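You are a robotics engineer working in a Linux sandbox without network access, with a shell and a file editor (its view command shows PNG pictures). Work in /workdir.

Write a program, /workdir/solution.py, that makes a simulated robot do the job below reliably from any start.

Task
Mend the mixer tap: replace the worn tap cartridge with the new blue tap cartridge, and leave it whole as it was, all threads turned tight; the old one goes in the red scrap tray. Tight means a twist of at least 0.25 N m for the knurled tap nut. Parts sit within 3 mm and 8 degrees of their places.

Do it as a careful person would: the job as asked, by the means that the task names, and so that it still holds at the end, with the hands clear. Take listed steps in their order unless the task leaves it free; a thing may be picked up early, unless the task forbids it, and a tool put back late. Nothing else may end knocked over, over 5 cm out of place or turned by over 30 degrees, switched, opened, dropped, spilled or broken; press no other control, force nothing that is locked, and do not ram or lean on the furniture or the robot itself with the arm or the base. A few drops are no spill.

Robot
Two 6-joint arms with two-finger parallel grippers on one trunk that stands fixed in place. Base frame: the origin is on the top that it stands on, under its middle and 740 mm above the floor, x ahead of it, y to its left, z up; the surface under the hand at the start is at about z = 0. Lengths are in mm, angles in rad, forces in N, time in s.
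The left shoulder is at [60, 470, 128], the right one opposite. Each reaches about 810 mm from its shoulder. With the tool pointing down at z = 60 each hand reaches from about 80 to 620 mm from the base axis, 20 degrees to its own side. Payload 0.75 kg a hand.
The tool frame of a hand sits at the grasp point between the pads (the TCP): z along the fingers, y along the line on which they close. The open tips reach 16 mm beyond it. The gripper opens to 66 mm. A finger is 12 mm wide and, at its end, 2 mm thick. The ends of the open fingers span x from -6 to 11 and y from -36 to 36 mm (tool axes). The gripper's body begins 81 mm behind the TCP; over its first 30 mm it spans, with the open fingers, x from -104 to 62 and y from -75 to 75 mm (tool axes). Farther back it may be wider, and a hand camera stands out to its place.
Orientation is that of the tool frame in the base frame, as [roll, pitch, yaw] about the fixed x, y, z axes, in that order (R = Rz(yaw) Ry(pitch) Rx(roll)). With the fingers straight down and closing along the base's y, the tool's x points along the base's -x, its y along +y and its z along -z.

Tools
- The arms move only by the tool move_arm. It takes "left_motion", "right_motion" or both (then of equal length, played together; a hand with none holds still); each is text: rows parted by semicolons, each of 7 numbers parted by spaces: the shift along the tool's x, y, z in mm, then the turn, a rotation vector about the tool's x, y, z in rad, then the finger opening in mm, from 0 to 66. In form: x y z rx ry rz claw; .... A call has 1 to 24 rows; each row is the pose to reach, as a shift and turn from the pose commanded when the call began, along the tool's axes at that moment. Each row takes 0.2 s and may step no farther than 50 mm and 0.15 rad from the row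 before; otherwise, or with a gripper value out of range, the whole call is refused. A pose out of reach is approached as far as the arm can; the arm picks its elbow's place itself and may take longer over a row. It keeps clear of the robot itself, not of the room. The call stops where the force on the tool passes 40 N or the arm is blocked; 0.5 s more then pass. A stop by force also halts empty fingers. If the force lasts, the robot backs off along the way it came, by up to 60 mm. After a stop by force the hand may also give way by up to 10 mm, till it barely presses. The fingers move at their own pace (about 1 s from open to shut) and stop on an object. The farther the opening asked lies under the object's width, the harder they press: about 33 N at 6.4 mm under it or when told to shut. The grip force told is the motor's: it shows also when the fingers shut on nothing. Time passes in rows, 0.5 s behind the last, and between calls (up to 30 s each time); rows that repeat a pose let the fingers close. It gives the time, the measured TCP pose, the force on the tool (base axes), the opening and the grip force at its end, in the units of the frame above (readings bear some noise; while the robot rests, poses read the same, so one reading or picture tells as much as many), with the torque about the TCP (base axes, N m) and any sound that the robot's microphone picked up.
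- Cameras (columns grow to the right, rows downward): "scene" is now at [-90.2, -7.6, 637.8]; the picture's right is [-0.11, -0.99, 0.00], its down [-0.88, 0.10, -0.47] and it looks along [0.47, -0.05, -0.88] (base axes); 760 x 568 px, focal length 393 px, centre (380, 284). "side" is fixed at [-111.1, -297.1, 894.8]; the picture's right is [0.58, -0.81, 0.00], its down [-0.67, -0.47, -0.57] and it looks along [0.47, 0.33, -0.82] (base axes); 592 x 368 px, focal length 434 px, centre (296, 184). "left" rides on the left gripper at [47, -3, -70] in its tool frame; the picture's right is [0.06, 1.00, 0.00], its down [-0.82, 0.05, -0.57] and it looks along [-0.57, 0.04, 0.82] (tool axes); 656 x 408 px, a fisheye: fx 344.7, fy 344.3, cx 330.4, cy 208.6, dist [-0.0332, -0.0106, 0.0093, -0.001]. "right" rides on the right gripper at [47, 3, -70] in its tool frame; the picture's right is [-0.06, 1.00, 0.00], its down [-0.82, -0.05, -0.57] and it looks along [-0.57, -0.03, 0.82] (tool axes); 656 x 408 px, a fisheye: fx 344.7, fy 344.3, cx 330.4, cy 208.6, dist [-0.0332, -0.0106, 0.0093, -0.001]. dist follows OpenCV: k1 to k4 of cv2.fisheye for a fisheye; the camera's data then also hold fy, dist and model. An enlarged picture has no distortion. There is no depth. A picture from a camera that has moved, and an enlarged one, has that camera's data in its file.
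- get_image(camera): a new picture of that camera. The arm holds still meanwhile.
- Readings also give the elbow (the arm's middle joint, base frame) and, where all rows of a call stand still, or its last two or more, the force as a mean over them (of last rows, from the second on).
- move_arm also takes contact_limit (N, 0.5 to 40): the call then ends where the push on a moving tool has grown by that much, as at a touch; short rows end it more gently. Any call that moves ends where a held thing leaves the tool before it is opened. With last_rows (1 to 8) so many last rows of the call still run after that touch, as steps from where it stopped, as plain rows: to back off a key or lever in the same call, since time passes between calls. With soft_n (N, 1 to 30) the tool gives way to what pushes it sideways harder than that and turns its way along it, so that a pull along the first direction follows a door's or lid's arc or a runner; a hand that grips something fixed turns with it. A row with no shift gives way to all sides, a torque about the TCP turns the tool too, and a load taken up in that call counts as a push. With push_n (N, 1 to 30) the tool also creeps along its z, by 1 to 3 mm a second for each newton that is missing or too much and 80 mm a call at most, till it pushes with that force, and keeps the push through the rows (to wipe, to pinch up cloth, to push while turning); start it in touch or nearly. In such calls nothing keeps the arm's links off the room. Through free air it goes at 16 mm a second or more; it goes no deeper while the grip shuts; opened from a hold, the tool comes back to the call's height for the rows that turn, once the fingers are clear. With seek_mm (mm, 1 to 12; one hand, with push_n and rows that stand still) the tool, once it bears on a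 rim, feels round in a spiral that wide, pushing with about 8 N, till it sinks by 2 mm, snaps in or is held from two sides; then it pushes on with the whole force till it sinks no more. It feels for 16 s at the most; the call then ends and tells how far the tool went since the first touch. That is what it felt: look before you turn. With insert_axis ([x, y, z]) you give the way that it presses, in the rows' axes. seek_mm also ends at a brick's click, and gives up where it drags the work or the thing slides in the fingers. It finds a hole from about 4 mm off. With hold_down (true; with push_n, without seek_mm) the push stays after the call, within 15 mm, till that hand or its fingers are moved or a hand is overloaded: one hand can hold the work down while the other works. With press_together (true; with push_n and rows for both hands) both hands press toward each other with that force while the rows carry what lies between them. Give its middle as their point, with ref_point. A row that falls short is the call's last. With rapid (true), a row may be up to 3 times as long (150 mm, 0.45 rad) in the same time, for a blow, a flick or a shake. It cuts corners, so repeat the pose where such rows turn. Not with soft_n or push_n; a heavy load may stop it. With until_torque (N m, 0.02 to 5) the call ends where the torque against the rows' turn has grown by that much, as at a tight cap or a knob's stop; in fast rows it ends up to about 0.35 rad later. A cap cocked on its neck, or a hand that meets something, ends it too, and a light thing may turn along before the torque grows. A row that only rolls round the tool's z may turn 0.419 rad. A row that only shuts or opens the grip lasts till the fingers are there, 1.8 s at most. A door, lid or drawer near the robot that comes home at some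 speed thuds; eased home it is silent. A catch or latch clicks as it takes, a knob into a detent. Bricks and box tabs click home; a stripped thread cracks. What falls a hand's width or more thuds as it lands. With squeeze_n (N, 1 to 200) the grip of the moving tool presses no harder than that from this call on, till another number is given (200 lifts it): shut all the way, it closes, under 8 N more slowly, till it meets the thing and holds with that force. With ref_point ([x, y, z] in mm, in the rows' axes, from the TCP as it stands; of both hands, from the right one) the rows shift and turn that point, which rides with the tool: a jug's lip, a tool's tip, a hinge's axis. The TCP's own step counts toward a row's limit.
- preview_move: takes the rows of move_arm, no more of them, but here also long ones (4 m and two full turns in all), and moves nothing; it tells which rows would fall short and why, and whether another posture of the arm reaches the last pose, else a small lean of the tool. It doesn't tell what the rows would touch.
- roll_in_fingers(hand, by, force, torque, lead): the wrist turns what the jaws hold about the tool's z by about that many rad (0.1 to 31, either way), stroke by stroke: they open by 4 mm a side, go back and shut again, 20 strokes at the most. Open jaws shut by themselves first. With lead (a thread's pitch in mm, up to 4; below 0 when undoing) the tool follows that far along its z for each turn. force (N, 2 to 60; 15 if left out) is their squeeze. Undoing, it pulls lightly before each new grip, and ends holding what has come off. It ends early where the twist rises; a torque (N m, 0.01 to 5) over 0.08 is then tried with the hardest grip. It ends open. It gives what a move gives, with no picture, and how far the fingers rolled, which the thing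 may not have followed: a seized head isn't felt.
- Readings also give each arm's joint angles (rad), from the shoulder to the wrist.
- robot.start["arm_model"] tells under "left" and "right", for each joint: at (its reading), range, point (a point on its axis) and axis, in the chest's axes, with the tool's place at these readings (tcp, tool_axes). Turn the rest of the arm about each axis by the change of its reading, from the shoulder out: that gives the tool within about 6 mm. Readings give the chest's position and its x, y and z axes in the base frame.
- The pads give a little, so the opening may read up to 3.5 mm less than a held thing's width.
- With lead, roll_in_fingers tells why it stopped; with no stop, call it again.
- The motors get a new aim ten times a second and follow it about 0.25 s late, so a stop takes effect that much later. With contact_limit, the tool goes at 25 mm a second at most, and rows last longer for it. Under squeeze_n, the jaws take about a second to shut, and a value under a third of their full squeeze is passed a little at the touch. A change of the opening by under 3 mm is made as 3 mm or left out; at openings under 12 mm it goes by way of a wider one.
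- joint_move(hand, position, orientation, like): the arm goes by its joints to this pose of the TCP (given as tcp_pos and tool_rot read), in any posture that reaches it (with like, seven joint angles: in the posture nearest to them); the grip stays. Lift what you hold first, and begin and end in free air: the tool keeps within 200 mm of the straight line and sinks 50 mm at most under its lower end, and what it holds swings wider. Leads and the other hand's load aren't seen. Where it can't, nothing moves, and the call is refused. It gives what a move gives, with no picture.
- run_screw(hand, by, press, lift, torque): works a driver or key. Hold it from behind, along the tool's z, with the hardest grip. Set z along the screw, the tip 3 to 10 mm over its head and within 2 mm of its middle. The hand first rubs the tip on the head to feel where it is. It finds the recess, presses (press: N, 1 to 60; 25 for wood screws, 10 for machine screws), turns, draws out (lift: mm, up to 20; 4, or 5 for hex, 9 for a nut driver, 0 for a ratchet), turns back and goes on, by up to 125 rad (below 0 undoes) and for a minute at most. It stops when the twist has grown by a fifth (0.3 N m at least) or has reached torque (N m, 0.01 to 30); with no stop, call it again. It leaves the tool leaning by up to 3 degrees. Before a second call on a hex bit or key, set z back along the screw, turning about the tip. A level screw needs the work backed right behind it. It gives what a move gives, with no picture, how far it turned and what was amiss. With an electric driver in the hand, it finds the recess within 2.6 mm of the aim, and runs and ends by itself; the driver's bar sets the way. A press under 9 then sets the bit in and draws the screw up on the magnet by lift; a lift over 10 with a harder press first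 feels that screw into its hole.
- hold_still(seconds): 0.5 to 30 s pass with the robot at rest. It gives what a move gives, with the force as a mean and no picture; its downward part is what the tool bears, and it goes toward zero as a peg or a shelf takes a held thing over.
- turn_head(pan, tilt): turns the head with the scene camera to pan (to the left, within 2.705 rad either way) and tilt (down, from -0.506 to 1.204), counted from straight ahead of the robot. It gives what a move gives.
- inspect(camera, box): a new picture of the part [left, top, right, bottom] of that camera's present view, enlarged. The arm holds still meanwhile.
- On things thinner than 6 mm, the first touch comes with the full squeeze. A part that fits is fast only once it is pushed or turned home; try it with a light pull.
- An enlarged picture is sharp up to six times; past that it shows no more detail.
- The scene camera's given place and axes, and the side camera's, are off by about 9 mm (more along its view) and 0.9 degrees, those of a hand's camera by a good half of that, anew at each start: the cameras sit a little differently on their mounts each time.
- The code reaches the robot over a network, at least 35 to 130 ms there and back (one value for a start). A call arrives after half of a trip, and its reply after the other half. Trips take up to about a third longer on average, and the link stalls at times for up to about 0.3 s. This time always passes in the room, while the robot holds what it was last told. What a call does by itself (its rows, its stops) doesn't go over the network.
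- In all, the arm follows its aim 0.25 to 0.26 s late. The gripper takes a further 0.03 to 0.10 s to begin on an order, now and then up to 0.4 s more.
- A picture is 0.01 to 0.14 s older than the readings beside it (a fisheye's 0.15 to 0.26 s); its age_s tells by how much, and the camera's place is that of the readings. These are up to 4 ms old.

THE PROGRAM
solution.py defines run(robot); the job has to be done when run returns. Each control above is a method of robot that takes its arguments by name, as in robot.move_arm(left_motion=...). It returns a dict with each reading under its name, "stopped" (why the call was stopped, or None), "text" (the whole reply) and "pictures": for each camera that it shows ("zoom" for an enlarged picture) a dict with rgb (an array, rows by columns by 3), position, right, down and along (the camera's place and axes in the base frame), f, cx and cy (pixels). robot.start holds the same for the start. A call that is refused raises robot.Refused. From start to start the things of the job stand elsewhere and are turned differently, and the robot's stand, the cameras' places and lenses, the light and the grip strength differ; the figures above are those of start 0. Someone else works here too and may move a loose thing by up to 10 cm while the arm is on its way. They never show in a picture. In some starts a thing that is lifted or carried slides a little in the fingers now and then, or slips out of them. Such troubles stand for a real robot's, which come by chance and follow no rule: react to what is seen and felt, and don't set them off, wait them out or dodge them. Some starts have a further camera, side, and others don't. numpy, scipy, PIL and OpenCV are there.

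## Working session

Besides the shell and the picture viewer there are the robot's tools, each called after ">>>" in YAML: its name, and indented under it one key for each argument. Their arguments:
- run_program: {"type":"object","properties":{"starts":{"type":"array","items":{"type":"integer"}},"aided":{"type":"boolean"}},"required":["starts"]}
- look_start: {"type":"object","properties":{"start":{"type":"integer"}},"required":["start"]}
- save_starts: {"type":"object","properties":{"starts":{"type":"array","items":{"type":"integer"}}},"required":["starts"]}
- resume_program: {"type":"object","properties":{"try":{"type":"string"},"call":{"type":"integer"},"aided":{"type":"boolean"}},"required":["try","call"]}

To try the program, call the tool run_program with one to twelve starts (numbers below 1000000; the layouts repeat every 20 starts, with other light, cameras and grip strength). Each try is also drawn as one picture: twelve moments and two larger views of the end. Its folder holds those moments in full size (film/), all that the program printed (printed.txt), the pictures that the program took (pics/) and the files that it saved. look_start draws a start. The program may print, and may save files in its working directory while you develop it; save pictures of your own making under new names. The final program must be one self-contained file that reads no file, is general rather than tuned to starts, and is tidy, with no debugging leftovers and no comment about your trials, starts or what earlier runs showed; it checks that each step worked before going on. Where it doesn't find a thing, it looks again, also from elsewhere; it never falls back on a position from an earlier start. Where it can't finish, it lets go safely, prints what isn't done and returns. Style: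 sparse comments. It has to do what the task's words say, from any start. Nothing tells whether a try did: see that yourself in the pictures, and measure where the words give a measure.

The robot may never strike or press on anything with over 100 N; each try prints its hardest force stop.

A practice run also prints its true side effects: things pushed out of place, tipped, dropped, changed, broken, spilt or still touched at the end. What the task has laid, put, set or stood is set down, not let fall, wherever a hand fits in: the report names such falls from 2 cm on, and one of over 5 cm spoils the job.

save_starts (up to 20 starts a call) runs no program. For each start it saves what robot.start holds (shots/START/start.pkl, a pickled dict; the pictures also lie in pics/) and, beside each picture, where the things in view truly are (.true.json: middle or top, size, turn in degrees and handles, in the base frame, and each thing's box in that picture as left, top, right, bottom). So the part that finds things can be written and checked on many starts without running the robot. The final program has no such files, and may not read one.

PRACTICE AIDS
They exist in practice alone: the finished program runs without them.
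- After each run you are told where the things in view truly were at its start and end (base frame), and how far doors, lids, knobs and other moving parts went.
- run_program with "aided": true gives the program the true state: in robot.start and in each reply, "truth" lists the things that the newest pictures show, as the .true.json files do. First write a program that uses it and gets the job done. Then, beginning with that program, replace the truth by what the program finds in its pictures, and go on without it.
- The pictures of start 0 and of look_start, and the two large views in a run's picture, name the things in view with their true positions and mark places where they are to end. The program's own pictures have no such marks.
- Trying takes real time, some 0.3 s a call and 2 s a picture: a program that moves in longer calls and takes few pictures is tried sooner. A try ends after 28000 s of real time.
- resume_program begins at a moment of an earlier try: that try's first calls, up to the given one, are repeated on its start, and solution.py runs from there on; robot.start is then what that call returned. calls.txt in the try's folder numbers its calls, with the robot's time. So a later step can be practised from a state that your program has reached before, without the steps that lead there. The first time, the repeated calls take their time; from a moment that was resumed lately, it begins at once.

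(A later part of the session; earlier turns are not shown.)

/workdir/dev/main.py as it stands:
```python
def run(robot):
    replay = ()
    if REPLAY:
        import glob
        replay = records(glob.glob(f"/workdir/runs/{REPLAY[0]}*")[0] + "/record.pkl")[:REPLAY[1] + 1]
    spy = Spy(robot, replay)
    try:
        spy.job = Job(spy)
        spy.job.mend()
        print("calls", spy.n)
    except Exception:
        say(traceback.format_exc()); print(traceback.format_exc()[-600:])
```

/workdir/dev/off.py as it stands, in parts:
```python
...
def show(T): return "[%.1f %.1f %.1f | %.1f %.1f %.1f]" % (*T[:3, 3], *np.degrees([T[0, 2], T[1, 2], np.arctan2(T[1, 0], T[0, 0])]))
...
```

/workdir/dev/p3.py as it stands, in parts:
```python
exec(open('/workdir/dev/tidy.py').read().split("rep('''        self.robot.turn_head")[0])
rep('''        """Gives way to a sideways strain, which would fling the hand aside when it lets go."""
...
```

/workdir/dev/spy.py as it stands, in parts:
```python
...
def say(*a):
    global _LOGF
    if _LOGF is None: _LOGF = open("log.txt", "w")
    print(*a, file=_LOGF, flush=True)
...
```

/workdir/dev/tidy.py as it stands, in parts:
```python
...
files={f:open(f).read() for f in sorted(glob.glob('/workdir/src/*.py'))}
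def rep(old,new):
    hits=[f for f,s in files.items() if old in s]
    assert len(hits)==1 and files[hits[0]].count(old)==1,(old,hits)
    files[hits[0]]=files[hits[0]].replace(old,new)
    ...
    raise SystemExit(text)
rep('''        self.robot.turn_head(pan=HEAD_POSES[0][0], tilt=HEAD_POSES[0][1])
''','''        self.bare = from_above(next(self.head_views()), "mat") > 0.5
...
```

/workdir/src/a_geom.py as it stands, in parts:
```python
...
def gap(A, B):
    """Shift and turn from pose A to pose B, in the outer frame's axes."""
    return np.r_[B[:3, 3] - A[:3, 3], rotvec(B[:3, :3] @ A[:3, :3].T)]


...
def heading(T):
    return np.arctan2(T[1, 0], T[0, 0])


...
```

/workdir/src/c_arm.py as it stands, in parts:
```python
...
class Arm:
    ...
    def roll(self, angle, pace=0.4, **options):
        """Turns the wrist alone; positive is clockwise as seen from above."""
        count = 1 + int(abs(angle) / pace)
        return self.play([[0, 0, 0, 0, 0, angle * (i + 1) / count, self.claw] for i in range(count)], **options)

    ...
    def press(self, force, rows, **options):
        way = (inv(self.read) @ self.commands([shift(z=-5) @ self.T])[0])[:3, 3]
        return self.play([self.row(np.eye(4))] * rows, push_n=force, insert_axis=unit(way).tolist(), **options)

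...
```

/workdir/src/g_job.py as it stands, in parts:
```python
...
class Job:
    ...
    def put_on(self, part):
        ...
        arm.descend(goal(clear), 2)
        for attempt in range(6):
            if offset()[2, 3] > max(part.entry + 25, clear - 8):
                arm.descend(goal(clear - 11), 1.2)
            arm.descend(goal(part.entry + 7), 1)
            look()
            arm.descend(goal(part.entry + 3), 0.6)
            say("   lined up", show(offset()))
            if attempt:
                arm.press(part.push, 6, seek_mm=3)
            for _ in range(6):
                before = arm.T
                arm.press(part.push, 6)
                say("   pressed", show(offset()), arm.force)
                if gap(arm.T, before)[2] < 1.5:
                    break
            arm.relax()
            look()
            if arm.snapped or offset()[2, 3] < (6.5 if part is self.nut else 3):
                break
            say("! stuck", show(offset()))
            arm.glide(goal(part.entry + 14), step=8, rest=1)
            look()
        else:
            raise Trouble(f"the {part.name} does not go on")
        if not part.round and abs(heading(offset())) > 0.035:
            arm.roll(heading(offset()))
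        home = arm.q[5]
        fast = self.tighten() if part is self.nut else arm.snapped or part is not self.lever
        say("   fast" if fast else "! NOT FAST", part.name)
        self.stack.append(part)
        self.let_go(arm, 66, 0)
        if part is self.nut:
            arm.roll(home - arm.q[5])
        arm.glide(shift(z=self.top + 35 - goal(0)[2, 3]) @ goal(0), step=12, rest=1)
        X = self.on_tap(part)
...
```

```bash
cd /workdir; cat src/c_arm.py; cat dev/build.sh; cat dev/final.py
```

```text
# ---------------------------------------------------------------- the arm

class Arm:
    """One arm. T is its tool's true pose: the reading, corrected by what its camera has seen."""

    JOINTS = [0, 1, 3, 4, 5, 6]

    def __init__(self, robot, side):
        self.robot, self.side = robot, side
        model = robot.start["arm_model"][side]
        chest = pose(np.array(robot.start["chest axes"], float).T, robot.start["chest position"])
        self.points = apply(chest, model["point"])[self.JOINTS]
        self.directions = unit(np.array(model["axis"], float)[self.JOINTS]) @ chest[:3, :3].T
        self.zero, self.limits = np.array(model["at"])[self.JOINTS], np.array(model["range"])[self.JOINTS]
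        self.shoulder = self.points[1]
        self.mount = self.load = self.held = None
        self.sightings, self.snapped = [], False
        self.errors = np.zeros(10)
        self.note(robot.start)
        self.claw = min(66.0, round(self.width))

    def note(self, reply):
        get = lambda name: reply[f"{self.side}_{name}"]
        self.reply = reply
        read = pose(Rotation.from_euler("xyz", get("tool_rot")).as_matrix(), get("tcp_pos"))
        self.q = np.array(get("joint angles"), float)[self.JOINTS]
        self.force, self.torque = np.array(get("wrist_force")), np.array(get("wrist_torque"))
        self.width = get("grip_width")
        if heard := re.search(r"heard: .*(snap|pop)", reply["text"]):
            self.snapped = heard[1] == "snap"
        self.read, self.tool = read, inv(self.chain(self.q)[-1]) @ read
        self.T = self.true(self.q, self.tool, self.errors)
        return reply

    def chain(self, q):
        T, out = np.eye(4), []
        for R, point in zip(turn(self.directions * (q - self.zero)[:, None]), self.points):
            T = T @ pose(R, point - R @ point)
            out.append(T)
        return np.array(out)

    def true(self, q, tool, errors):
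        return upright(errors[6:9], errors[9]) @ self.chain(q + errors[:6])[-1] @ tool

    def joints(self, T, q):
        """The joint readings, found from q on, at which the tool is truly at T; None if out of reach."""
        T, q = inv(upright(self.errors[6:9], self.errors[9])) @ T, q + self.errors[:6]
        for _ in range(25):
            links = self.chain(q)
            d = gap(links[-1] @ self.tool, T)
            if norm(d * [1, 1, 1, 100, 100, 100]) < 0.02:
                return q - self.errors[:6]
            axes = np.einsum("kij,kj->ki", links[:, :3, :3], self.directions)
            points = np.einsum("kij,kj->ki", links[:, :3, :3], self.points) + links[:, :3, 3]
            step = np.linalg.lstsq(np.c_[np.cross(axes, T[:3, 3] - d[:3] - points), axes].T, d, rcond=None)[0]
            q = q + step / max(1, abs(step).max() / 0.4)
        return None

    def posture(self, T):
        """The joint readings for the tool at T with the elbow up and the wrist unflipped; None if too near a limit."""
        x, y = T[:2, 3] - self.shoulder[:2]
        bearing = np.arctan2(y, x)
        q = self.joints(T, np.array([bearing, 0.3, 1.2, 0, 1.6, bearing - np.arctan2(-T[0, 1], T[1, 1])]))
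        if q is None:
            return None
        q[5] = wrap(q[5])
        spare = np.minimum(q - self.limits[:, 0], self.limits[:, 1] - q)
        return q if q[4] > 0.25 and (spare > [0.1, 0.1, 0.25, 1.3, 0.06, 0.05]).all() else None

    def line(self, goal):
        """Poses on the straight line to the goal, turning the way round that the joints allow."""
        q = self.posture(goal)
        if q is None:
            raise Trouble(f"the {self.side} arm does not reach far enough")
        count = 2 + int(max(norm(gap(self.T, goal)[:2]) / 25, abs(q - self.q).max() / 0.3))
        turned = lambda t: self.true(self.q + t * (q - self.q), self.tool, self.errors)[:3, :3]
        return [pose(turned(t), blend(self.T, goal, t)[:3, 3]) for t in np.linspace(0, 1, count)]

    def eased(self, path):
        """The poses, tilted back where the wrist does not bend that far."""
        q = self.q
        for T in path:
            for _ in range(20):
                q = q if (found := self.joints(T, q)) is None else found
                if found is None or q[4] < self.limits[4, 1] - 0.05:
                    break
                T = pose(turn(-0.04 * self.chain(q)[4, :3, :3] @ self.directions[4]) @ T[:3, :3], T[:3, 3])
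            yield T

    def learn(self, camera, information):
        """Refits the joints' offsets to the camera poses seen so far; the newest counts most."""
        self.sightings = self.sightings[-7:] + [(self.q, self.tool, camera, np.linalg.cholesky(information).T)]
        prior = np.array([0.03] * 6 + [10, 10, 4, 0.02])
        drift = np.array([1.5] * 3 + [0.006] * 3)

        def residuals(errors):
            out = [errors / prior]
            for age, (q, tool, seen, root) in enumerate(self.sightings[::-1]):
                E = inv(seen) @ self.true(q, tool, errors) @ self.mount
                e = np.r_[E[:3, 3], rotvec(E[:3, :3])]
                out.append(e / drift / 2 if age else root @ e)
            return np.concatenate(out)

        self.errors = least_squares(residuals, self.errors, x_scale=prior, max_nfev=8).x
        self.note(self.reply)

    def motion(self, rows):
        return {f"{self.side}_motion": "; ".join(" ".join(f"{v:.4f}" for v in row) for row in rows)}

    def play(self, rows, **options):
        reply = self.note(self.robot.move_arm(**self.motion(rows), **options))
        if self.load and self.width < max(self.claw + 2, self.held - 5):
            raise Lost(f"the {self.load.name} slipped out of the fingers")
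        return reply

    def commands(self, path):
        """The poses to ask for so that the tool truly follows the path, as far as that is in reach."""
        q, out = self.q, []
        for T in path:
            q = self.joints(T, q)
            if q is None:
                break
            out.append(self.chain(q)[-1] @ self.tool)
        return out

    def row(self, E):
        return [*E[:3, 3], *rotvec(E[:3, :3]), self.claw]

    def reaches(self, T):
        """Whether the tool gets there, with a margin, without meeting the robot's own body."""
        inward = pose(p=12 * unit((self.shoulder - T[:3, 3]) * [1, 1, 0]) - 8 * UP)
        path = self.commands([shift(z=max(0, 150 - T[2, 3])) @ P for P in self.line(T)[1:]])
        path += self.commands([inward @ T])
        path = path[::-1 - len(path) // 20][::-1]
        reply = self.robot.preview_move(**self.motion([self.row(inv(self.read) @ P) for P in path]))
        say("   preview", len(path), reply["text"][:300]) if "every row" not in reply["text"] else 0
        return not re.search(rf" {len(path)} \(row [^;]*body", reply["text"])

    def glide(self, *targets, step=30.0, rest=0, **options):
        """Through the poses in straight lines, easing in and out. False if stopped on the way."""
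        corners = [self.T, *targets]
        legs = [max(norm(d[:3]) / step, norm(d[3:]) / 0.125, 1e-6) for d in map(gap, corners, corners[1:])]
        ends = np.r_[0, np.cumsum(legs)]
        ramp = [0.35, 0.7] if ends[-1] > 2.5 else []
        paces = np.array(ramp + [1.0] * int(np.ceil(ends[-1] - 2 * sum(ramp))) + ramp[::-1])
        path = []
        for s in np.cumsum(paces) / paces.sum() * ends[-1]:
            k = min(np.searchsorted(ends, s) - 1, len(legs) - 1)
            path.append(blend(corners[k], corners[k + 1], (s - ends[k]) / legs[k]))
        start, wanted, path = self.read, len(path), self.commands(path)
        whole = len(path) == wanted
        path += path[-1:] * rest
        while path:
            count = len(path) if len(path) <= 23 else 18
            part, path = path[:count], path[count:]
            reply = self.play([self.row(inv(start) @ T) for T in part], **options)
            start = part[-1]
            if reply["stopped"] or "out of reach" in reply["text"]:
                return False
        return whole

    def roll(self, angle, pace=0.4, **options):
        """Turns the wrist alone; positive is clockwise as seen from above."""
        count = 1 + int(abs(angle) / pace)
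        return self.play([[0, 0, 0, 0, 0, angle * (i + 1) / count, self.claw] for i in range(count)], **options)

    def settle(self, target, within=0.8, tries=5):
        for _ in range(tries):
            d = gap(self.T, target)
            if norm(d[:3] * [1, 1, 0.4]) < within and norm(d[3:]) < 0.012 * within:
                return True
            if not self.glide(blend(self.T, target, 1.0 if norm(d[:3]) > 6 else 0.8), step=15):
                return False
        return False

    def descend(self, target, within=0.7):
        """Down in shrinking steps, so that the joints' friction keeps its sense while the aim is corrected."""
        for left in (14, 7, 3, 1):
            if left + 1.5 < apply(inv(self.T), target[:3, 3])[2] and not self.glide(target @ shift(z=-left), step=12):
                return False
        for _ in range(5):
            E = inv(self.T) @ target
            if norm(E[:2, 3]) < within and -3 < E[2, 3] < 2 and norm(rotvec(E[:3, :3])) < 0.015 * within:
                break
            overshoot, touching = -E[2, 3] * (-3 < E[2, 3] < 0), self.force[2] > 10
            if not self.glide(target @ shift(z=overshoot - 4 * touching)):
                return False
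        return True

    def press(self, force, rows, **options):
        way = (inv(self.read) @ self.commands([shift(z=-5) @ self.T])[0])[:3, 3]
        return self.play([self.row(np.eye(4))] * rows, push_n=force, insert_axis=unit(way).tolist(), **options)

    def relax(self):
        """A stop at a touch ends a sideways strain, which would fling the hand aside when it lets go."""
        if norm(self.force[:2]) > 7:
            self.play([self.row(shift(z=z)) for z in (2, 4, 6)], contact_limit=0.5)

    def fingers(self, opening, rest=0, **options):
        self.claw = opening
        return self.play([[0] * 6 + [opening]] * (1 + rest), **options)

    def picture(self, box):
        view = View(self.robot.inspect(camera=self.side, box=box)["pictures"]["zoom"])
        if self.mount is not None:
            view.T = self.T @ self.mount
        return view

    def calibrate(self):
        view = self.picture([140, 70, 520, 290])
        self.mount = fit_mount(view, inv(self.read) @ view.T, self.width)
        return self.mount is not None


#!/bin/bash
# dev/build.sh [RUN CALL]
cd /workdir
( cat src/[a-y]_*.py dev/spy.py; if [ -n "$1" ]; then echo "REPLAY = ('$1', $2)"; else echo "REPLAY = None"; fi; echo "DROPS = ${DROPS:-None}"; cat dev/main.py ) > solution.py
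python -m py_compile solution.py
# builds the final solution.py: the sources without the development lines
import glob,re
out=[]
for f in sorted(glob.glob('/workdir/src/[a-y]_*.py')):
    out+=[l for l in open(f) if not re.match(r'\s*say\(',l)]
s=''.join(out).rstrip('\n')+'\n'
assert not re.search(r'\b(say|show|traceback)\(|\.true\(p',s)
open('/workdir/solution.py','w').write(s); compile(s,'s','exec'); print(len(out),'lines')
```

```bash
cd /workdir; sed -n 1,505p src/g_job.py
```

```text
# ---------------------------------------------------------------- the job

WIDE = [110, 0, 550, 240]
IN_HAND, SIDEWAYS = (20, 0.5, 20, 0.008, 0.2, 0.02), (21, 21, 0, 0, 0, 0)
HEAD_POSES = ((-0.25, 1.1), (0.35, 1.1), (-0.8, 1.1))
TRAY, TRAY_FLOOR, LEAFLET = np.array([65.0, 75.0, 25.0]), 4.0, 265.0
POST = np.array([[[-60, -35, 0], [30, 35, 600]], [[-48, -48, 0], [48, 48, 20]]])
FOOT = np.array([[[-150, -100, 0], [100, 100, 18]], [[-65, -65, 0], [65, 65, 170]]])
Way = collections.namedtuple("Way", "arm spot grasp opening side")


class Job:
    def __init__(self, robot):
        self.robot, self.mishaps = robot, (Trouble, robot.Refused, ValueError)
        self.arms = self.right, self.left = Arm(robot, "right"), Arm(robot, "left")
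        self.parts = self.worn, self.nut, _, _, self.lever, self.new = parts()
        self.stack = list(self.parts[:-1])
        self.tap = self.tray = self.bare = self.leaflet = self.hold = self.perch = None
        self.head = np.eye(4)
        self.before, self.misses = [], []

    @property
    def top(self):
        return max([128] + [part.seat + part.shape.height for part in self.stack])

    def level(self, p):
        within = lambda X, size: (abs(apply(inv(X), p)[:2]) < size[:2]).all()
        return BOARD[2] * within(self.tap, BOARD) + TRAY_FLOOR * within(self.tray, TRAY)

    # ------------------------------------------------------------ looking with the head

    def scene(self, point=None, half=0):
        if point is None:
            view = self.overview = View(self.robot.get_image(camera="scene")["pictures"]["scene"])
            self.lens = view.T
            view.T = view.T @ self.head
            return view
        whole = self.overview
        r = half * whole.f / norm(point - whole.T[:3, 3]) * np.array([1.34, 1])
        c = np.clip(whole.project(point), r, np.array([whole.w, whole.h]) - r)
        view = View(self.robot.inspect(camera="scene", box=[int(a) for a in (*(c - r), *(c + r))])["pictures"]["zoom"])
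        view.T = whole.T @ inv(self.lens) @ view.T
        view.fresh = sample(whole.fresh, view.within(whole))
        return view

    def head_views(self):
        for pan, tilt in HEAD_POSES:
            self.robot.turn_head(pan=pan, tilt=tilt)
            self.robot.hold_still(seconds=0.5)
            yield self.scene()

    def look_round(self, look, name):
        for view in self.head_views():
            if (found := look(view)) is not None:
                return found
        raise Trouble(f"the {name} was not found")

    def find_tap(self, whole):
        board = guess_board(whole)
        if board is None:
            return None
        view, found = self.scene(board[:3, 3] + 60 * UP, 150), []
        for quarter in range(4):
            fit = fit_board(view, inv(board @ spin(quarter * np.pi / 2)) @ view.T, 2, False)
            if fit:
                seen = view.T @ inv(fit[0])
                found.append((seen, fit_shape(view, WHOLE_TAP, seen, seen, np.array([1, 1, 1, 0.01, 0.01, 0.02]))[1]))
        say("tap candidates", [(round(f[1], 2), show(f[0])) for f in found])
        if not found:
            return None
        seen = best(found)[0]
        tap = upright(seen[:3, 3] * [1, 1, 0], heading(seen))
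        self.head = inv(self.lens) @ tap @ inv(seen) @ self.lens
        return tap

    def align(self):
        """A hand finds the tap's place better than the head does, so the head's view is shifted to agree."""
        arm = self.right
        for x, y in ((-15, 0), (-55, 0), (-15, -45), (-15, 45)):
            arm.glide(*arm.line(self.tap @ downward([x, y, 285])), rest=1)
            view = arm.picture(WIDE)
            if fit := fit_board(view, inv(self.tap) @ view.T, 13, True):
                error = pose(p=gap(self.tap @ fit[0], view.T)[:3] * [0.75, 0.75, 0])
                self.tap, self.head = error @ self.tap, inv(self.lens) @ error @ self.lens @ self.head
                say("   aligned", error[:3, 3], x, y, show(self.tap))
                arm.learn(self.tap @ fit[0], fit[1])
                return arm.glide(*arm.line(self.lookout(arm)), rest=1)
        raise Trouble("the hand camera does not show the tap's board")

    def find_tray(self, whole):
        for place in blobs(whole, whole.mask("red"), 10, 9000, 40000):
            return upright(place * [1, 1, 0], heading(self.tap))
        return None

    # ------------------------------------------------------------ finding a loose part

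    def suspects(self, view, part, before=None):
        """Where something shows that is not accounted for, nearest first to where the part last was."""
        board, tray, *others = (view.covered(apply(X, block(*zip(low - 2, high + 2, (2, 2, 2)))))
                                for X, low, high in self.boxes(part))
        plain = view.mask("mat") + board * view.mask("wood") + tray * view.mask("red") > 0
        fresh = (~plain if before is None else changes(view, before)) & ~np.any(others, 0)
        own = view.mask("brass" if part.colour in ("warm", "wood") else part.colour) > 0
        margin = 7 if view is self.overview else 25
        view.fresh = cv2.dilate(cleaned(fresh, 2), np.ones((margin, margin))).astype(np.float32)
        places = []
        for mask in (own & fresh & ~plain, fresh):
            for place in blobs(view, cleaned(mask, 3), 20, 120, 7500):
                on_robot = norm(place) < 90 or any(norm((place - arm.shoulder)[:2]) < 150 for arm in self.arms)
                likely = before is not None or place[0] > 0 and not on_robot and look_up(self.leaflet, place) > 0
                if likely and norm(place - self.tap[:3, 3]) < 600 and all(norm(place - p) > 20 for p in places):
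                    places.append(place)
        return sorted(places, key=lambda p: norm(p - part.last))[:5]

    def examine(self, view, part, place, rests, tilt):
        """The part's fits near that place, each a quality, a spot and a side. rests: the heights and slants to try."""
        own = view.mask(part.colour) * view.fresh * view.covered(place + block((-45, 45, 2), (-45, 45, 2), (0, 0, 1)))
        found = []
        for side, shape in enumerate(part.sides):
            centre, guesses = (shape.points.min(0) + shape.points.max(0)) / 2, []
            spins, length = part.spins(side), norm(shape.points - centre, axis=1).max()
            for height, slant in rests:
                seen = pose(turn(slant), view.on_plane(view.project(place), height + centre[2]))
                for yaw in [heading(self.tap)] if spins else np.arange(0, 2 * np.pi, 7 / length):
                    guesses.append(scan(view, shape, seen @ spin(yaw) @ shift(*-centre), SIDEWAYS, 3.5))
            for guess, _ in sorted(guesses, key=lambda g: -g[1])[:4]:
                X, quality = fit_part(view, shape, part.colour, guess, (4, 4, 0, 0, 0, 0 if spins else 0.15),
                                      (20, 20, 1, tilt, tilt, 0.001 if spins else 1))
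                inside = view.covered(apply(X, 1.1 * shape.points - 0.1 * centre))
                quality *= 0.6 + 0.4 * own[inside].sum() / (own.sum() + 1)
                doubt = 0.1 * sum(norm(apply(X, centre) - T[:3, 3]) < 30 for T in self.misses)
                if guess[2, 2] > 0.999:
                    X = upright([*X[:2, 3], self.level(apply(X, centre))], heading(X))
                    doubt += 0.2 * (abs(X[2, 3] - guess[2, 3]) > 5)
                found.append((quality - min(doubt, 0.2) - 0.4 * (tilt - 0.02), X, side))
        say("search", part.name, place, tilt, " ".join(f"{max(f[0] for f in found if f[2] == k):.2f}" for k in range(len(part.sides))), show(max(found, key=lambda f: f[0])[1]), self.robot.true(part))
        return found

    def poses(self, view, part, place, tilt):
        """Fits of the part near that place: lying level, or else leaning on the board's edge."""
        levels = {self.level(place + d) for d in block((-15, 15, 2), (-15, 15, 2), (0, 0, 1))}
        found = self.examine(view, part, place, [(level, 0 * UP) for level in levels], tilt)
        p = apply(inv(self.tap), place)[:2]
        k = np.argmax(abs(p) - BOARD[:2])
        if abs(abs(p[k]) - BOARD[k]) < 35 and max(fit[0] for fit in found) < 0.58:
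            edge = np.cross(UP, np.sign(p[k]) * self.tap[:3, k])
            found += self.examine(view, part, place, [(BOARD[2] / 2, angle * edge) for angle in (0.22, 0.45)], 0.15)
        return found

    def sightings(self, part):
        for view, before in zip(self.head_views(), self.before):
            for reference in (before, None) if part is self.new else (before,):
                for place in self.suspects(view, part, reference):
                    yield self.poses(self.scene(place, 80), part, place, 0.02)
        for x, y in ((-60, -110), (-60, 90), (-190, -130), (-90, 200)):
            arm, above = self.left if y > 150 else self.right, self.tap @ downward([x, y, 260])
            if arm.posture(above) is not None:
                self.travel(arm, above)
                view = arm.picture(WIDE)
                self.park(arm)
                for place in self.suspects(view, part):
                    yield self.poses(view, part, place, 0.04)

    def search(self, part):
        self.park(self.right)
        self.park(self.left)
        found = [(0.3, None, 0)]
        for count, fits in enumerate(self.sightings(part)):
            found = sorted(found + fits, key=lambda fit: -fit[0])
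            if found[0][0] > max(0.45, 0.62 - 0.03 * count):
                break
        self.bare = from_above(next(self.head_views()), "mat") > 0.5
        if found[0][1] is None:
            raise Trouble(f"the {part.name} was not found")
        part.lay(*found[0][1:])

    # ------------------------------------------------------------ looking with a hand

    def sight(self):
        """A hand picture over the tap; the board in it corrects the arm's pose."""
        arm = self.right
        view = arm.picture(WIDE)
        fit = fit_board(view, inv(self.tap) @ view.T, 3, self.lever not in self.stack + [arm.load])
        say("   sight", "jump " + str(gap(view.T, self.tap @ fit[0])[:3]) if fit else "NO BOARD")
        if fit:
            arm.learn(self.tap @ fit[0], fit[1])
            view.T = arm.T @ arm.mount
        return view

    def in_hand(self, arm, view):
        """Measures how the part sits in the fingers, for it may slide."""
        part, fits = arm.load, [(arm.T @ self.hold, 0.38)]
        for sunk, x, z, swing, doubt in ((0, 3, 3, 0.08, 0), (9, 7, 14, 0.16, 0.04), (5, 10, 18, 0.6, 0.06)):
            guess = shift(z=-sunk) @ arm.T @ self.hold
            X, quality = fit_part(view, part.shape, part.colour, guess, (x, 0, z, 0, swing, 0), IN_HAND)
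            fits.append((X, quality - doubt))
            if best(fits)[1] > 0.52:
                break
        self.hold = inv(arm.T) @ best(fits)[0]
        say("   in hand", part.name, show(part.grasp @ self.hold), round(best(fits)[1], 2), "at", show(inv(self.tap) @ best(fits)[0]), self.robot.true(part, self.tap), [round(float(f[1]), 2) for f in fits[1:]])

    def on_table(self, arm, view, part, guess, reach):
        spins = part.spins(part.side)
        tilt = 0.1 if guess[2, 2] < 0.99 else 0.012 if arm.sightings and arm.T[2, 2] < -0.93 else 0.05
        *span, yaw = reach, reach, reach / 3, 0, 0, min(0.2, reach / 60)
        if not arm.sightings:
            *span, yaw = 40, 40, 7, 0.05, 0.05, 0.01
        X, quality = fit_part(view, part.sides[part.side], part.colour, guess, (*span, 0 if spins else yaw),
                              (20, 20, 20, tilt, tilt, 0.001 if spins else 1))
        say("   on table", part.name, show(X), round(quality, 2), self.robot.true(part))
        if quality < (0.33 if part.side else 0.4):
            return None
        if not arm.sightings:
            arm.learn(guess @ inv(X) @ view.T, np.diag([0.1] * 3 + [4000] * 3))
            X, view.T = arm.T @ arm.mount @ inv(view.T) @ X, arm.T @ arm.mount
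        return X

    def on_tap(self, part, leans=()):
        """Looks down on the tap for the part: its pose on or above its seat, perhaps with one of the leans, or None."""
        self.travel(self.right, self.tap @ downward([0, 0, np.clip(self.right.T[2, 3], self.top + 35, self.top + 75)]))
        view, yaw, shape = self.sight(), 0.0 if part.round else 1.0, part.shape

        def fit(guess, reach, tilt):
            span = (reach, reach, 4, 0, 0, yaw * reach / 20)
            return fit_part(view, shape, part.colour, guess, span, (20, 20, 20, tilt, tilt, yaw + 0.001))

        X, quality = fit(self.tap @ shift(z=part.seat), 3, 0.01)
        if quality < 0.6:
            raised = [self.tap @ shift(z=part.seat + height) for height in np.arange(4, part.entry + 24, 8)]
            tilts = [pose(p=shape.middle) @ spin(a) @ pitch(lean) @ spin(-a) @ pose(p=-shape.middle)
                     for lean in leans for a in np.arange(8) * np.pi / 4]
            cocked = [scan(view, shape, T @ E, SIDEWAYS, 3.5) for T in raised for E in tilts]
            raised += [T for T, _ in sorted(cocked, key=lambda guess: -guess[1])[:6]]
            X, quality = best([(X, quality + 0.1)] + [fit(T, 7, 0.1) for T in raised])
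        say("   SEATED", part.name, show(inv(self.tap @ shift(z=part.seat)) @ X), round(quality, 2), self.robot.true(part, self.tap))
        return X if quality - 0.1 * sum(norm(gap(X, T)[:3]) < 8 for T in self.misses) > 0.53 else None

    # ------------------------------------------------------------ room

    def boxes(self, part):
        """What stands about, other than the part: each a pose with the low and the high corner."""
        column = np.array([28, 28, self.top])
        fixed = [(self.tap, BOARD * [-1, -1, 0], BOARD), (self.tray, TRAY * [-1, -1, 0], TRAY),
                 (self.tap, column * [-1, -1, 0], column), (self.tap, SPOUT * [1, -1, 0.7], SPOUT * [0, 1, 1])]
        loose = [(p.spot, p.sides[p.side].points) for p in self.parts if p.spot is not None and p is not part]
        loose += [(self.tap @ shift(z=self.lever.seat), LEVER.points)] * (self.lever in self.stack)
        return fixed + [(X, points.min(0), points.max(0)) for X, points in loose]

    def obstacles(self, part):
        feet = [(pose(p=arm.shoulder * [1, 1, 0]), *box) for arm in self.arms for box in FOOT]
        return self.boxes(part) + feet + [(np.eye(4), *box) for box in POST]

    def room(self, T, opening, part, slim=False):
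        """How far the hand at T keeps from everything but the part and what is under the fingers."""
        points = apply(T, hand_points(opening, slim))
        if points[:, 2].min() < -1 or not from_box(points + UP, self.tap, -BOARD, BOARD).all():
            return 0.0
        points[:, 2] += 8 * (points[:, 2] < 30)
        return min(look_up(self.leaflet, points).min(), *(from_box(points, *box).min() for box in self.obstacles(part)))

    def stance(self, part, side):
        """The held part's pose on a spot from which it comes to rest on that side, without the hand leaning too far."""
        rest = part.sides[side].frame
        fingers = (rest @ inv(self.hold))[:3, 2]
        for lean in (0.78, 0.65, 0.5, 0.35):
            excess = max(0, np.arccos(-fingers[2].clip(-1, 1)) - lean)
            frame = part.shape.resting(pose(turn(excess * unit(np.cross(UP, fingers) + 1e-9))) @ rest).frame
            if apply(frame @ inv(self.hold), hand_points(66))[:, 2].min() > -2:
                break
        return frame

    def spot_costs(self, part, arms):
        view = self.scene()
        things = sum(from_above(view, colour) for colour in ("blue", "red", "warm")) > 0.5
        free = (self.bare & ~things) | (from_above(view, "mat") > 0.5)
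        room = distance(cv2.medianBlur(free.astype(np.uint8), 3))
        for X, low, high in self.obstacles(part):
            room = np.minimum(room, from_box(TABLE, X, low - 200 * UP, high + 200 * UP))
        away, tail = norm(TABLE - self.tap[:3, 3], axis=-1), room
        if part is self.lever:
            tail = np.min([sample(room, cell(TABLE - x * self.tap[:3, 0])) + x / 4 for x in (0, 35, 70)], 0)
        short = lambda value, least: np.maximum(0, least - value)
        cost = 0.6 * away + 1.2 * short(away, 170) + 2 * short(tail, 65) + 20 * short(tail, 42)
        cost += short(self.leaflet, 145) + 20 * short(self.leaflet, 110)
        cost += short(TABLE[..., 0], 100) + 20 * short(norm(TABLE, axis=-1), 140)
        for arm in arms:
            reach = norm((TABLE - arm.shoulder)[..., :2], axis=-1)
            cost += 2 * short(-reach, -420) + 20 * short(-reach, -540) + short(reach, 270) + 20 * short(reach, 220)
        return room, cost

    def free_spot(self, part, side, arms):
        """Where the held part can rest on that side with room for the hand, now and when it is taken up again."""
        room, cost = self.spot_costs(part, arms)
        grasp = self.stance(part, side) @ inv(self.hold)
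        for index in np.argsort(cost, axis=None)[:4000:8]:
            for yaw in (0, 1, -1, 2, -2, 3, -3, 4)[:8 if side or grasp[2, 2] > -0.8 else 1]:
                X = upright(TABLE.reshape(-1, 3)[index], heading(self.tap) + yaw * np.pi / 4)
                if look_up(room, apply(X, part.sides[side].points)).min() > 12 \
                        and self.room(shift(z=4) @ X @ grasp, 66 if side else part.opening, part) > 14 \
                        and all(arms[0].posture(shift(z=z) @ X @ grasp) is not None for z in (0, 70)) \
                        and any(way.side == part.after[side] for way in self.ways(part, X, side, arms[-1:])):
                    say("   spot", show(X), cost.flat[index])
                    return X
        raise Trouble(f"there is no room for the {part.name}")

    # ------------------------------------------------------------ moving

    def travel(self, arm, goal):
        points = np.vstack([hand_points(arm.claw)] + ([apply(self.hold, arm.load.shape.points)] if arm.load else []))
        for margin in (0, 40):
            path = arm.line(goal)
            for T in path:
                P = apply(T, points)
                floor = LEAFLET + 24 - 8 * np.maximum(0, look_up(self.leaflet, P) - 15)
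                floor = np.maximum(floor, 46 if arm.load else 105)
                for X, low, high in self.boxes(arm.load):
                    aside = from_box(P, X, low - 999 * UP, high + 999 * UP)
                    floor = np.maximum(floor, X[2, 3] + high[2] + 24 - 2 * np.maximum(0, aside - 30))
                wrist = apply(T, [0, 0, -200]) - arm.shoulder
                highest = np.sqrt(max(0, 585 ** 2 - wrist[:2] @ wrist[:2])) - wrist[2]
                T[2, 3] += min(max(0, (floor + margin - P[:, 2]).max()), highest)
            if arm.glide(*(arm.eased(path) if len(path) > 2 else []), goal, rest=1) or norm(gap(arm.T, goal)[:3]) < 12:
                return
            say("! travel", arm.reply["text"][-200:])
            done = np.argmin([norm(gap(arm.T, T) * [1, 1, 1, 80, 80, 80]) for T in path])
            arm.glide(*list(arm.eased(path[:max(1, done)]))[::-1], rest=1)
        raise Trouble(f"the {arm.side} arm was stopped on its way")

    @staticmethod
    def lookout(arm):
        return downward([280, np.sign(arm.shoulder[1]) * 410, 300])

    def park(self, arm):
        if norm(gap(arm.T, self.lookout(arm))[:3]) > 100:
            self.travel(arm, self.lookout(arm))

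    def grip(self, arm, part, grasp):
        """Asks the fingers no farther shut than their full force needs."""
        width = part.width(grasp)
        arm.fingers(width - 10 if width > 22 else 0, 1)
        self.hold, arm.held = inv(grasp), arm.width
        arm.load = part if max(2.5, width - 5) < arm.width < width + 6.5 else None
        return arm.load is not None

    @staticmethod
    def let_go(arm, opening, lift):
        before, arm.load = arm.T, None
        arm.fingers(opening, 1)
        arm.glide(before @ shift(z=-lift), step=12, rest=1)

    # ------------------------------------------------------------ on the table

    def ways(self, part, spot, side, arms, cramped=False):
        """The ways to pick the part up that leave room for the hand and suit the joints, the best first."""
        options, turns = [], np.arange(-5, 7) * np.pi / 6 if part.spins(side) else [0]
        offsets = [(0, 0, 0)] + [(-4, 0, 0), (4, 0, 0)] * cramped
        for (cost, grasp, after), offset in itertools.product(part.grasps(side), offsets):
            grasp = grasp @ shift(*offset)
            width = part.width(inv(part.sides[side].frame) @ grasp)
            for angle, opening in itertools.product(turns, {gape(width), min(66, width + 10)}):
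                X = spot @ spin(angle)
                room = self.room(X @ grasp, opening, part, cramped)
                if room > 1:
                    tried = sum(norm(gap(X @ grasp, other) * [1, 1, 1, 60, 60, 60]) < 25 for other in self.misses)
                    tight = 3 * max(0, 7 - room) + (width - opening) / 8
                    total = cost + norm(offset) + abs(angle) / 2 + 15 * tried + tight
                    options += [(total + 8 * i, Way(arm, X, grasp, opening, after)) for i, arm in enumerate(arms)]
        for _, way in sorted(options, key=lambda option: option[0]):
            if all(way.arm.posture(way.spot @ way.grasp @ shift(z=-height)) is not None for height in (0, 85)):
                yield way

    def line_up(self, part, way):
        """Brings the fingers round the part, looking three times on the way. False if it is not as expected."""
        arm, X, grasp = way.arm, way.spot, way.grasp
        clear = np.clip(apply(inv(grasp), part.sides[part.side].points)[:, 2].min(), -45, 0) - 16
        for height, reach in ((clear - 40, 24), (clear - 6, 7), (0, 3)):
            goal = X @ grasp @ shift(z=height)
            keyed = reach > 10 and part is self.new and not part.side and grasp[2, 2] < -0.99
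            if keyed:
                goal = goal @ shift(x=-20) @ pitch(0.35)
            if reach > 10:
                self.travel(arm, goal)
                arm.settle(goal, 4, 2)
            elif not arm.descend(goal, 2 if height else 1):
                return False
            view = arm.picture(WIDE)
            seen = self.on_table(arm, view, part, X, reach)
            if seen is None and (reach > 10 or not part.side and grasp[2, 2] < -0.95):
                return False
            X = X if seen is None else seen
            if keyed and (angle := lug_angle(view, X)):
                part.lay(upright([*X[:2, 3], way.spot[2, 3]], heading(X) + angle), 0)
                return False
        return arm.descend(X @ grasp, 1)

    def pick_up(self, part, way):
        arm, shape = way.arm, part.sides[part.side]
        part.spot, arm.claw = None, way.opening
        self.misses.append(way.spot @ way.grasp)
        if not (self.line_up(part, way) and self.grip(arm, part, inv(shape.frame) @ way.grasp)):
            self.let_go(arm, way.opening, 40)
            return False
        self.misses = []
        p = apply(inv(self.tap), way.spot[:3, 3]) * [1, 1, 0]
        away = self.tap[:3, :3] @ (p - np.clip(p, SPOUT * [1, -1, 0], SPOUT * [0, 1, 0]))
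        aside = away * max(0, 45 / (norm(away) + 1) - 1)
        arm.glide(*(pose(p=lift) @ arm.T for lift in (12 * UP, aside + 14 * UP, aside + 30 * UP)), step=10, rest=1)
        self.in_hand(arm, arm.picture(WIDE))
        return True

    def set_down(self, arm, spot, side=0):
        part = arm.load
        goal = lambda height: shift(z=height) @ spot @ self.stance(part, side) @ inv(self.hold)
        self.travel(arm, goal(22))
        self.in_hand(arm, arm.picture(WIDE))
        arm.descend(goal(6), 4)
        for _ in range(5):
            before = arm.T
            arm.press(4, 5)
            X = arm.T @ self.hold @ inv(self.stance(part, side))
            if gap(arm.T, before)[2] < 1.5 and X[2, 3] < spot[2, 3] + 6:
                break
        say("   down", show(X), self.robot.true(part))
        part.lay(upright([*X[:2, 3], spot[2, 3]], heading(X)), side)
        self.let_go(arm, gape(arm.held), 38 - np.clip(apply(self.hold, part.shape.points)[:, 2].min(), -45, 0))

    def fetch(self, arm, part):
        """Ends with the part in this arm's fingers, held the way it goes on the tap."""
        other = self.left if arm is self.right else self.right
        for _ in range(min(10, 15 - len(self.misses))):
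            if part.spot is None:
                self.search(part)
            roomy, cramped = (self.ways(part, part.spot, part.side, (arm, other), tight) for tight in (False, True))
            for way in itertools.chain(roomy, cramped):
                self.park(other if way.arm is arm else arm)
                if all(way.arm.reaches(way.spot @ way.grasp @ shift(z=-height)) for height in (0, 85)):
                    break
            else:
                self.misses.append(part.spot)
                part.spot = None
                raise Trouble(f"the {part.name} is out of reach")
            say("   grasp", way.arm.side, show(way.grasp @ inv(part.sides[part.side].frame @ part.grasp)), part.side, way.side, way.opening)
            if self.pick_up(part, way):
                tipped, askew = part.side, gap(np.eye(4), part.grasp @ self.hold)
                if way.arm is arm and not tipped and norm(askew[:3]) < 18 and norm(askew[3:]) < 0.2:
                    return
                spot = self.free_spot(part, way.side, (way.arm, way.arm if way.side else arm))
                self.set_down(way.arm, spot, way.side)
                if tipped and part.shape is CARTRIDGE:
                    part.spot = None
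        raise Trouble(f"the {part.name} could not be picked up")

    # ------------------------------------------------------------ on the tap

    def take_off(self, part):
        arm, seated = self.right, self.tap @ shift(z=part.seat)
        spot = seated if self.perch is None else self.perch
        grasps = [spot @ part.grasp @ pitch(lean) for lean in (0, 0.25, -0.25, 0.5, -0.5)]
        grasp = next((T for T in grasps if arm.posture(T @ shift(z=-60)) is not None), grasps[0])
        arm.claw = part.opening
        self.misses += [] if self.perch is None else [self.perch]
        above = grasp @ shift(z=min(-30, grasp[2, 3] - self.top - 32))
        self.travel(arm, above)
        arm.settle(above, 2.5)
        self.sight()
        arm.descend(grasp @ shift(z=-8), 1.5)
        self.sight()
        arm.descend(grasp, 1.0)
        if part is self.nut:
            self.unscrew(4 if self.perch is None else 0)
        elif not self.grip(arm, part, inv(spot) @ grasp):
            raise Lost(f"the {part.name} was not gripped")
        self.forget(part)
        self.misses = []
        free = lambda: shift(z=self.top + 14 - part.seat) @ seated @ inv(self.hold)
        arm.glide(shift(z=np.clip(gap(arm.T, free())[2], 0, 30)) @ arm.T, step=6)
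        if not arm.glide(free(), step=10, rest=1):
            raise Lost(f"the {part.name} does not come off")
        self.in_hand(arm, self.sight())
        arm.glide(free(), step=8)

    def unscrew(self, least):
        """Turns the nut back under a light pull; after the least number of strokes it tries to lift it off."""
        arm, home = self.right, self.right.q[5]
        for stroke in range(bool(least), 10):
            if stroke:
                arm.roll(2.7 - arm.q[5])
            if not self.grip(arm, self.nut, self.nut.grasp):
                raise Lost("the nut was not gripped")
            low = arm.T[2, 3]
            arm.play([arm.row(shift(z=-4))])
            if stroke and arm.roll(-2.7 - arm.q[5])["stopped"]:
                raise Lost("the nut does not turn freely")
            if stroke >= least:
                arm.glide(shift(z=16) @ arm.T, step=5)
                say("   pulled", arm.T[2, 3] - low, arm.force)
                if arm.T[2, 3] > low + 6.5 and arm.force[2] > -15:
                    arm.glide(shift(z=14) @ arm.T, step=7)
                    return arm.roll(home - arm.q[5])
                arm.glide(shift(z=-16) @ arm.T, step=8)
            arm.play([arm.row(shift(z=2.7))])
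            arm.load = None
            arm.fingers(self.nut.opening)
        raise Trouble("the nut does not come off")
```

```bash
cd /workdir; sed -n 646,720p src/g_job.py; cat src/e_parts.py; cat dev/x18.py; cat dev/chk.py
```

```text
        self.let_go(arm, 66 if near else gape(arm.held or 66), 0)
        arm.glide(shift(z=max(10, (self.top + 70 if near else 120) - arm.T[2, 3])) @ arm.T, step=12)
        return near or not lost

    def recover(self, part, trouble):
        lost = isinstance(trouble, Lost)
        say("! RECOVER", part.name, trouble, show(inv(self.tap) @ self.right.T))
        if self.free_hand(part, lost) and part.spot is None and part not in self.stack:
            self.park(self.left)
            self.perch = self.on_tap(part, () if lost else (0.25, 0.5))

    def persist(self, step, part):
        say({"strip": "TAKE OFF", "scrap": "SCRAP", "mount": "PUT ON"}[step.__name__], part.name)
        trouble = None
        for _ in range(7):
            try:
                if trouble:
                    self.recover(part, trouble)
                return step(part)
            except self.mishaps as error:
                trouble = error
                say(traceback.format_exc()) if not isinstance(error, Trouble) else 0
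        with contextlib.suppress(*self.mishaps):
            self.free_hand(part, isinstance(trouble, Lost))
        raise trouble

    def prepare(self):
        for arm in (self.left, self.right):
            arm.claw = 66
            for yaw in (0, 0.6, -0.6, 1.2):
                arm.glide(*arm.line(self.lookout(arm) @ spin(yaw)), rest=1)
                if arm.calibrate():
                    break
            else:
                raise Trouble(f"the {arm.side} camera does not show the fingers")
        self.tap = self.look_round(self.find_tap, "tap")
        self.align()
        self.tray = self.look_round(self.find_tray, "scrap tray")
        self.before = list(self.head_views())
        self.leaflet = np.min([from_leaflet(view) for view in self.before], 0)
        for part in self.parts:
            part.last = self.tap[:3, 3]
        self.search(self.new)

    def mend(self):
        steps = [(f"take off the {part.name}", self.strip, part) for part in self.stack[:0:-1]]
        steps += [("put the worn cartridge in the tray", self.scrap, self.worn)]
        steps += [(f"fit the {part.name}", self.mount, part) for part in (self.new, *self.stack[1:])]
        try:
            self.prepare()
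            while steps:
                self.persist(*steps[0][1:])
                del steps[0]
            print("The tap is mended and the worn cartridge is in the tray.")
        except self.mishaps as trouble:
            print(f"Stopped: {trouble}. Not done:", "; ".join(step[0] for step in steps))
        for arm in self.arms:
            with contextlib.suppress(*self.mishaps):
                if self.before:
                    self.park(arm)


def run(robot):
    Job(robot).mend()
NUT = Shape([(21.5, 0), (24.9, 0), (24.9, 26.2), (23.85, 27.3), (9.9, 27.3), (9.9, 24), (21.5, 24)])
RING = Shape([(10.3, 0), (14.9, 0), (14.9, 8.9), (14.4, 9.4), (10.3, 9.4)])
DOME = Shape([(26, 0), (28, 0), (28, 58.1), (25, 61.2), (8, 61.2), (8, 59), (26, 59)])
CARTRIDGE = Shape([(0, 0), (15.5, 0), (15.5, 39), (14.5, 40), (9, 40), (9, 53.2), (8, 54.2), (0, 54.2)],
                  [(-3.9, 3.9, 54.2, 80.3), (3.9, 3.9, 54.2, 80.3), (-19.3, 3.2, 16, 34.7), (-15, 3.2, 16, 34.7)])
LEVER = Shape([], [(-15.5, 15.1, 0, 19.4), (15.5, 15.1, 0, 19.4), (-83.3, 11.4, 15, 19.4), (-15.5, 14.9, 14, 19.4),
                   (-14.8, 14, 19.4, 20.5), (14.4, 14, 19.4, 20.5),
                   (-82.2, 10.3, 19.4, 20.5), (-16.2, 13.8, 19.4, 20.5)],
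              [(2.5, 0, 4, 21.2), (2.5, 0, -4, 21.2)], 4.4 * np.array([(1, 1, 0), (1, -1, 0), (-1, -1, 0), (-1, 1, 0)]))
WHOLE_TAP = Shape([], [(-83.3, 11.4, 182, 187), (15.5, 15.1, 181, 187), (-124, 16, 75, 85.4), (-28, 16, 70, 85.4)])
FINGERTIPS = shift(-3.5, 0, -9)


def lug_angle(view, X):
    """By which quarter turn the pose of a cartridge that is seen from above misses its lug."""
    lug = np.array([[x, y, z] for x in (-18.5, -17.5) for y in (-2, 0, 2) for z in (18, 26, 34)])
    body = CARTRIDGE.lines[norm(CARTRIDGE.lines[:, :2], axis=1) < 15.6, :3]
    outline = cv2.convexHull(view.project(apply(X, body * [1.05, 1.05, 1])).astype(np.float32))
    scores = []
    for quarter in range(4):
        uv = view.project(apply(X @ spin(quarter * np.pi / 2), lug))
        clear = np.array([cv2.pointPolygonTest(outline, (u, v), False) < 0 for u, v in uv]) & view.shows(uv)
        scores.append((sample(view.mask("blue"), uv[None])[0, clear].sum() + 0.4) / (clear.sum() + 1))
    say("lug", np.array(scores))
    return np.argmax(scores) * np.pi / 2


class Part:
    """seat: its height on the tap; entry: how far above that it first meets a tight place; push: what seats it;
    grip: the point by which it is held when upright; waists: the same when tipped, the best first;
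    sides: the ways in which it can rest, each with the side to turn it onto next."""

    def __init__(self, name, shape, colour, seat, entry, push, grip, waists, sides):
        self.name, self.shape, self.colour = name, shape, colour
        self.seat, self.entry, self.push, self.waists = seat, entry, push, waists
        self.sides, self.after = [shape.resting(tipped) for tipped, _ in sides], [after for _, after in sides]
        self.grasp = downward(grip)
        self.opening = gape(self.width(self.grasp))
        self.round = not len(shape.bars)
        self.spot, self.side, self.last = None, 0, None

    def lay(self, X, side):
        self.spot, self.side, self.last = X, side, X[:3, 3]

    def spins(self, side):
        """Whether it looks the same however it is turned when it rests on that side."""
        return self.round and side != 1

    def width(self, grasp):
        pads = block((0, 7, 3), (-33, 33, 133), (-8, 15, 7))
        return 2 * abs(pads[self.shape.contains(apply(grasp, pads)), 1]).max(initial=0)

    def grasps(self, side):
        """The ways to hold it as it rests: cost, the tool's pose on its spot, and the side to put it down on."""
        frame = self.sides[side].frame
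        if not side:
            quarters = (0,) if self.round else (0, 2) if self.shape is LEVER else (0, 1, -1, 2)
            for lean, quarter in itertools.product((0, 0.3, -0.3, 0.55, -0.55, 0.75, -0.75), quarters):
                cost = 10 * abs(lean) + abs(quarter) + 3 * bool(lean or quarter)
                yaw = quarter * np.pi / 2
                yield cost, frame @ spin(yaw) @ self.grasp @ pitch(lean), 0
                if self.shape is LEVER:
                    yield cost + 12, frame @ downward(self.waists[1] + 9 * UP, yaw) @ pitch(lean), 0
                elif self.shape is CARTRIDGE and abs(lean) > 0.5:
                    for eighth in (0, np.pi / 4):
                        yield cost + 12, frame @ downward(32 * UP, yaw + eighth) @ pitch(lean) @ FINGERTIPS, 0
            return
        onward = frame[:3, :3] @ self.sides[self.after[side]].frame[2, :3]
        for rank, waist in enumerate(self.waists):
            above = downward(apply(frame, waist), np.arctan2(onward[1], onward[0]))
            for lean, yaw in itertools.product((0, 0.3, -0.3, 0.55, -0.55, 0.72, 0.8, -0.8), (0, np.pi)):
                grasp = above @ pitch(lean) @ spin(yaw) @ FINGERTIPS
                if lean > 0.7 and not rank:
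                    yield 8 - 10 * lean, grasp, self.after[side]
                else:
                    yield 20 + 10 * abs(lean) + 3 * rank, grasp, side


def gape(width):
    return min(66, max(30, width + 16))


def parts():
    axial = lambda *heights: [z * UP for z in heights]
    two = [(np.eye(4), 0), (pitch(np.pi / 2), 0)]
    three = two + [(pitch(np.pi), 1)]
    five = [(pitch(-0.2), 0)] + three[1:] + [(bank(side * np.pi / 2) @ spin(side * 0.054), 1) for side in (-1, 1)]
    worn, new = (Part(name, CARTRIDGE, colour, 100, 28, 12, (2.5, 0, 73), axial(26, 8, 47, 68), two)
                 for name, colour in (("worn cartridge", "wood"), ("blue cartridge", "blue")))
    nut = Part("nut", NUT, "warm", 117, 13, 6, (0.5, 0, 20), axial(14), three)
    ring = Part("ring", RING, "red", 144, 10.5, 4, (2, 0, 17), axial(5), two)
    dome = Part("dome", DOME, "grey", 100, 44, 5, (2, 0, 48), axial(33, 12, 52), three)
    lever = Part("lever", LEVER, "grey", 167, 13.5, 18, (2, 0, 17), [(0, 0, 10), (-40, 0, 17.5), (-76, 0, 17.5)], five)
    return worn, nut, ring, dome, lever, new


import re,glob,sys,numpy as np
out=[]
for d in sorted(sum([glob.glob('/workdir/runs/'+a+'*') for a in sys.argv[1:]],[])):
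    step='';t=0;z=0;cur=None
    for l in open(d+'/log.txt'):
        if re.match(r'(TAKE|PUT|SCRAP)',l): step=l.strip().replace(' cartridge','')[7:]
        if l.startswith('! stuck'): cur=[step,d[-12:],'stuck '+' '.join(l.split()[2:5]).strip('[')]; out.append(cur)
        if 'lined up' in l and cur and len(cur)==3: cur.append('from '+l.split()[4]); lined=float(l.split()[4]); z0=z
        m=re.search(r'#(\d+) t=(\S+) .*p=\[([^\]]*)\] w=(\S+) .*F=\[([^\]]*)\](.*)',l)
        if m:
            z=float(m[3].split(',')[2])
            if 'seek_mm' in l and cur: cur.append(f"seek {float(m[2])-t:.0f}s to {lined+z-z0:.1f} F[{m[5]}] {m[6].split(']',1)[1].replace('the right tool went since the first touch:','')[:60]}")
            t=float(m[2])
for c in sorted(out): print(' '.join(c))
import re,sys,glob
for d in sorted(glob.glob('/workdir/runs/'+sys.argv[1]+'*')):
    L=open(d+'/log.txt').read()
    last=lambda p:(re.findall(p,L) or ['-'])[-1]
    snd=re.findall(r'heard: (\w+)',L)
    tw=last(r'twists \[(.*?)\]').split()[-2:]
    print(d[-7:],'drops',L.count('! DROP'),'rec',L.count('RECOVER'),'stuck',L.count('! stuck'),'notfast',L.count('NOT FAST'),[s for s in snd if s!='thud'][-1:],tw,'|',
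      *[last(r'SEATED %s .*TRUE (.*)'%n).replace('foot=','f').replace('tilt=','t').replace('yaw=','y')+' |' for n in ('nut','ring','lever')])
```

```bash
cd /workdir; cp -r src dev/src_v14; cat > /tmp/p.py <<'EOF'
exec(open('/workdir/dev/tidy.py').read().split("rep('''        self.robot.turn_head")[0])
rep('''        if not part.round and abs(heading(offset())) > 0.035:
            arm.roll(heading(offset()))
''','')
rep('''            if attempt:
                arm.press(part.push, 6, seek_mm=3)
            for _ in range(6):
                before = arm.T
                arm.press(part.push, 6)
                say("   pressed", show(offset()), arm.force)
                if gap(arm.T, before)[2] < 1.5:
                    break
            arm.relax()
''','''            if attempt:
                arm.sink(4)
                say("   sunk", show(offset()), arm.force)
                if offset()[2, 3] > 6.5:
                    arm.press(part.push, 6, seek_mm=3)
            arm.sink(part.push)
            say("   pressed", show(offset()), arm.force)
            arm.relax()
''')
rep('''    def relax(self):''','''    def sink(self, force):
        """Presses down until the tool goes no deeper."""
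        for _ in range(6):
            before = self.T
            self.press(force, 6)
            if gap(self.T, before)[2] < 1.5:
                break

    def relax(self):''')
for f,s in files.items(): open(f,'w').write(s)
EOF
python /tmp/p.py; diff -r dev/src_v14 src; dev/build.sh; df -h /workdir | tail -1; ls runs | head -3; ls runs | wc -l
```

```text
diff -r dev/src_v14/c_arm.py src/c_arm.py
193a194,201
>     def sink(self, force):
>         """Presses down until the tool goes no deeper."""
>         for _ in range(6):
>             before = self.T
>             self.press(force, 6)
>             if gap(self.T, before)[2] < 1.5:
>                 break
> 
diff -r dev/src_v14/g_job.py src/g_job.py
523,529c523,528
<                 arm.press(part.push, 6, seek_mm=3)
<             for _ in range(6):
<                 before = arm.T
<                 arm.press(part.push, 6)
<                 say("   pressed", show(offset()), arm.force)
<                 if gap(arm.T, before)[2] < 1.5:
<                     break
---
>                 arm.sink(4)
>                 say("   sunk", show(offset()), arm.force)
>                 if offset()[2, 3] > 6.5:
>                     arm.press(part.push, 6, seek_mm=3)
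>             arm.sink(part.push)
>             say("   pressed", show(offset()), arm.force)
539,540d537
<         if not part.round and abs(heading(offset())) > 0.035:
<             arm.roll(heading(offset()))
/dev/vda        252G   16G   66G  20% /
035_start201
035_start213
035_start219
63
```

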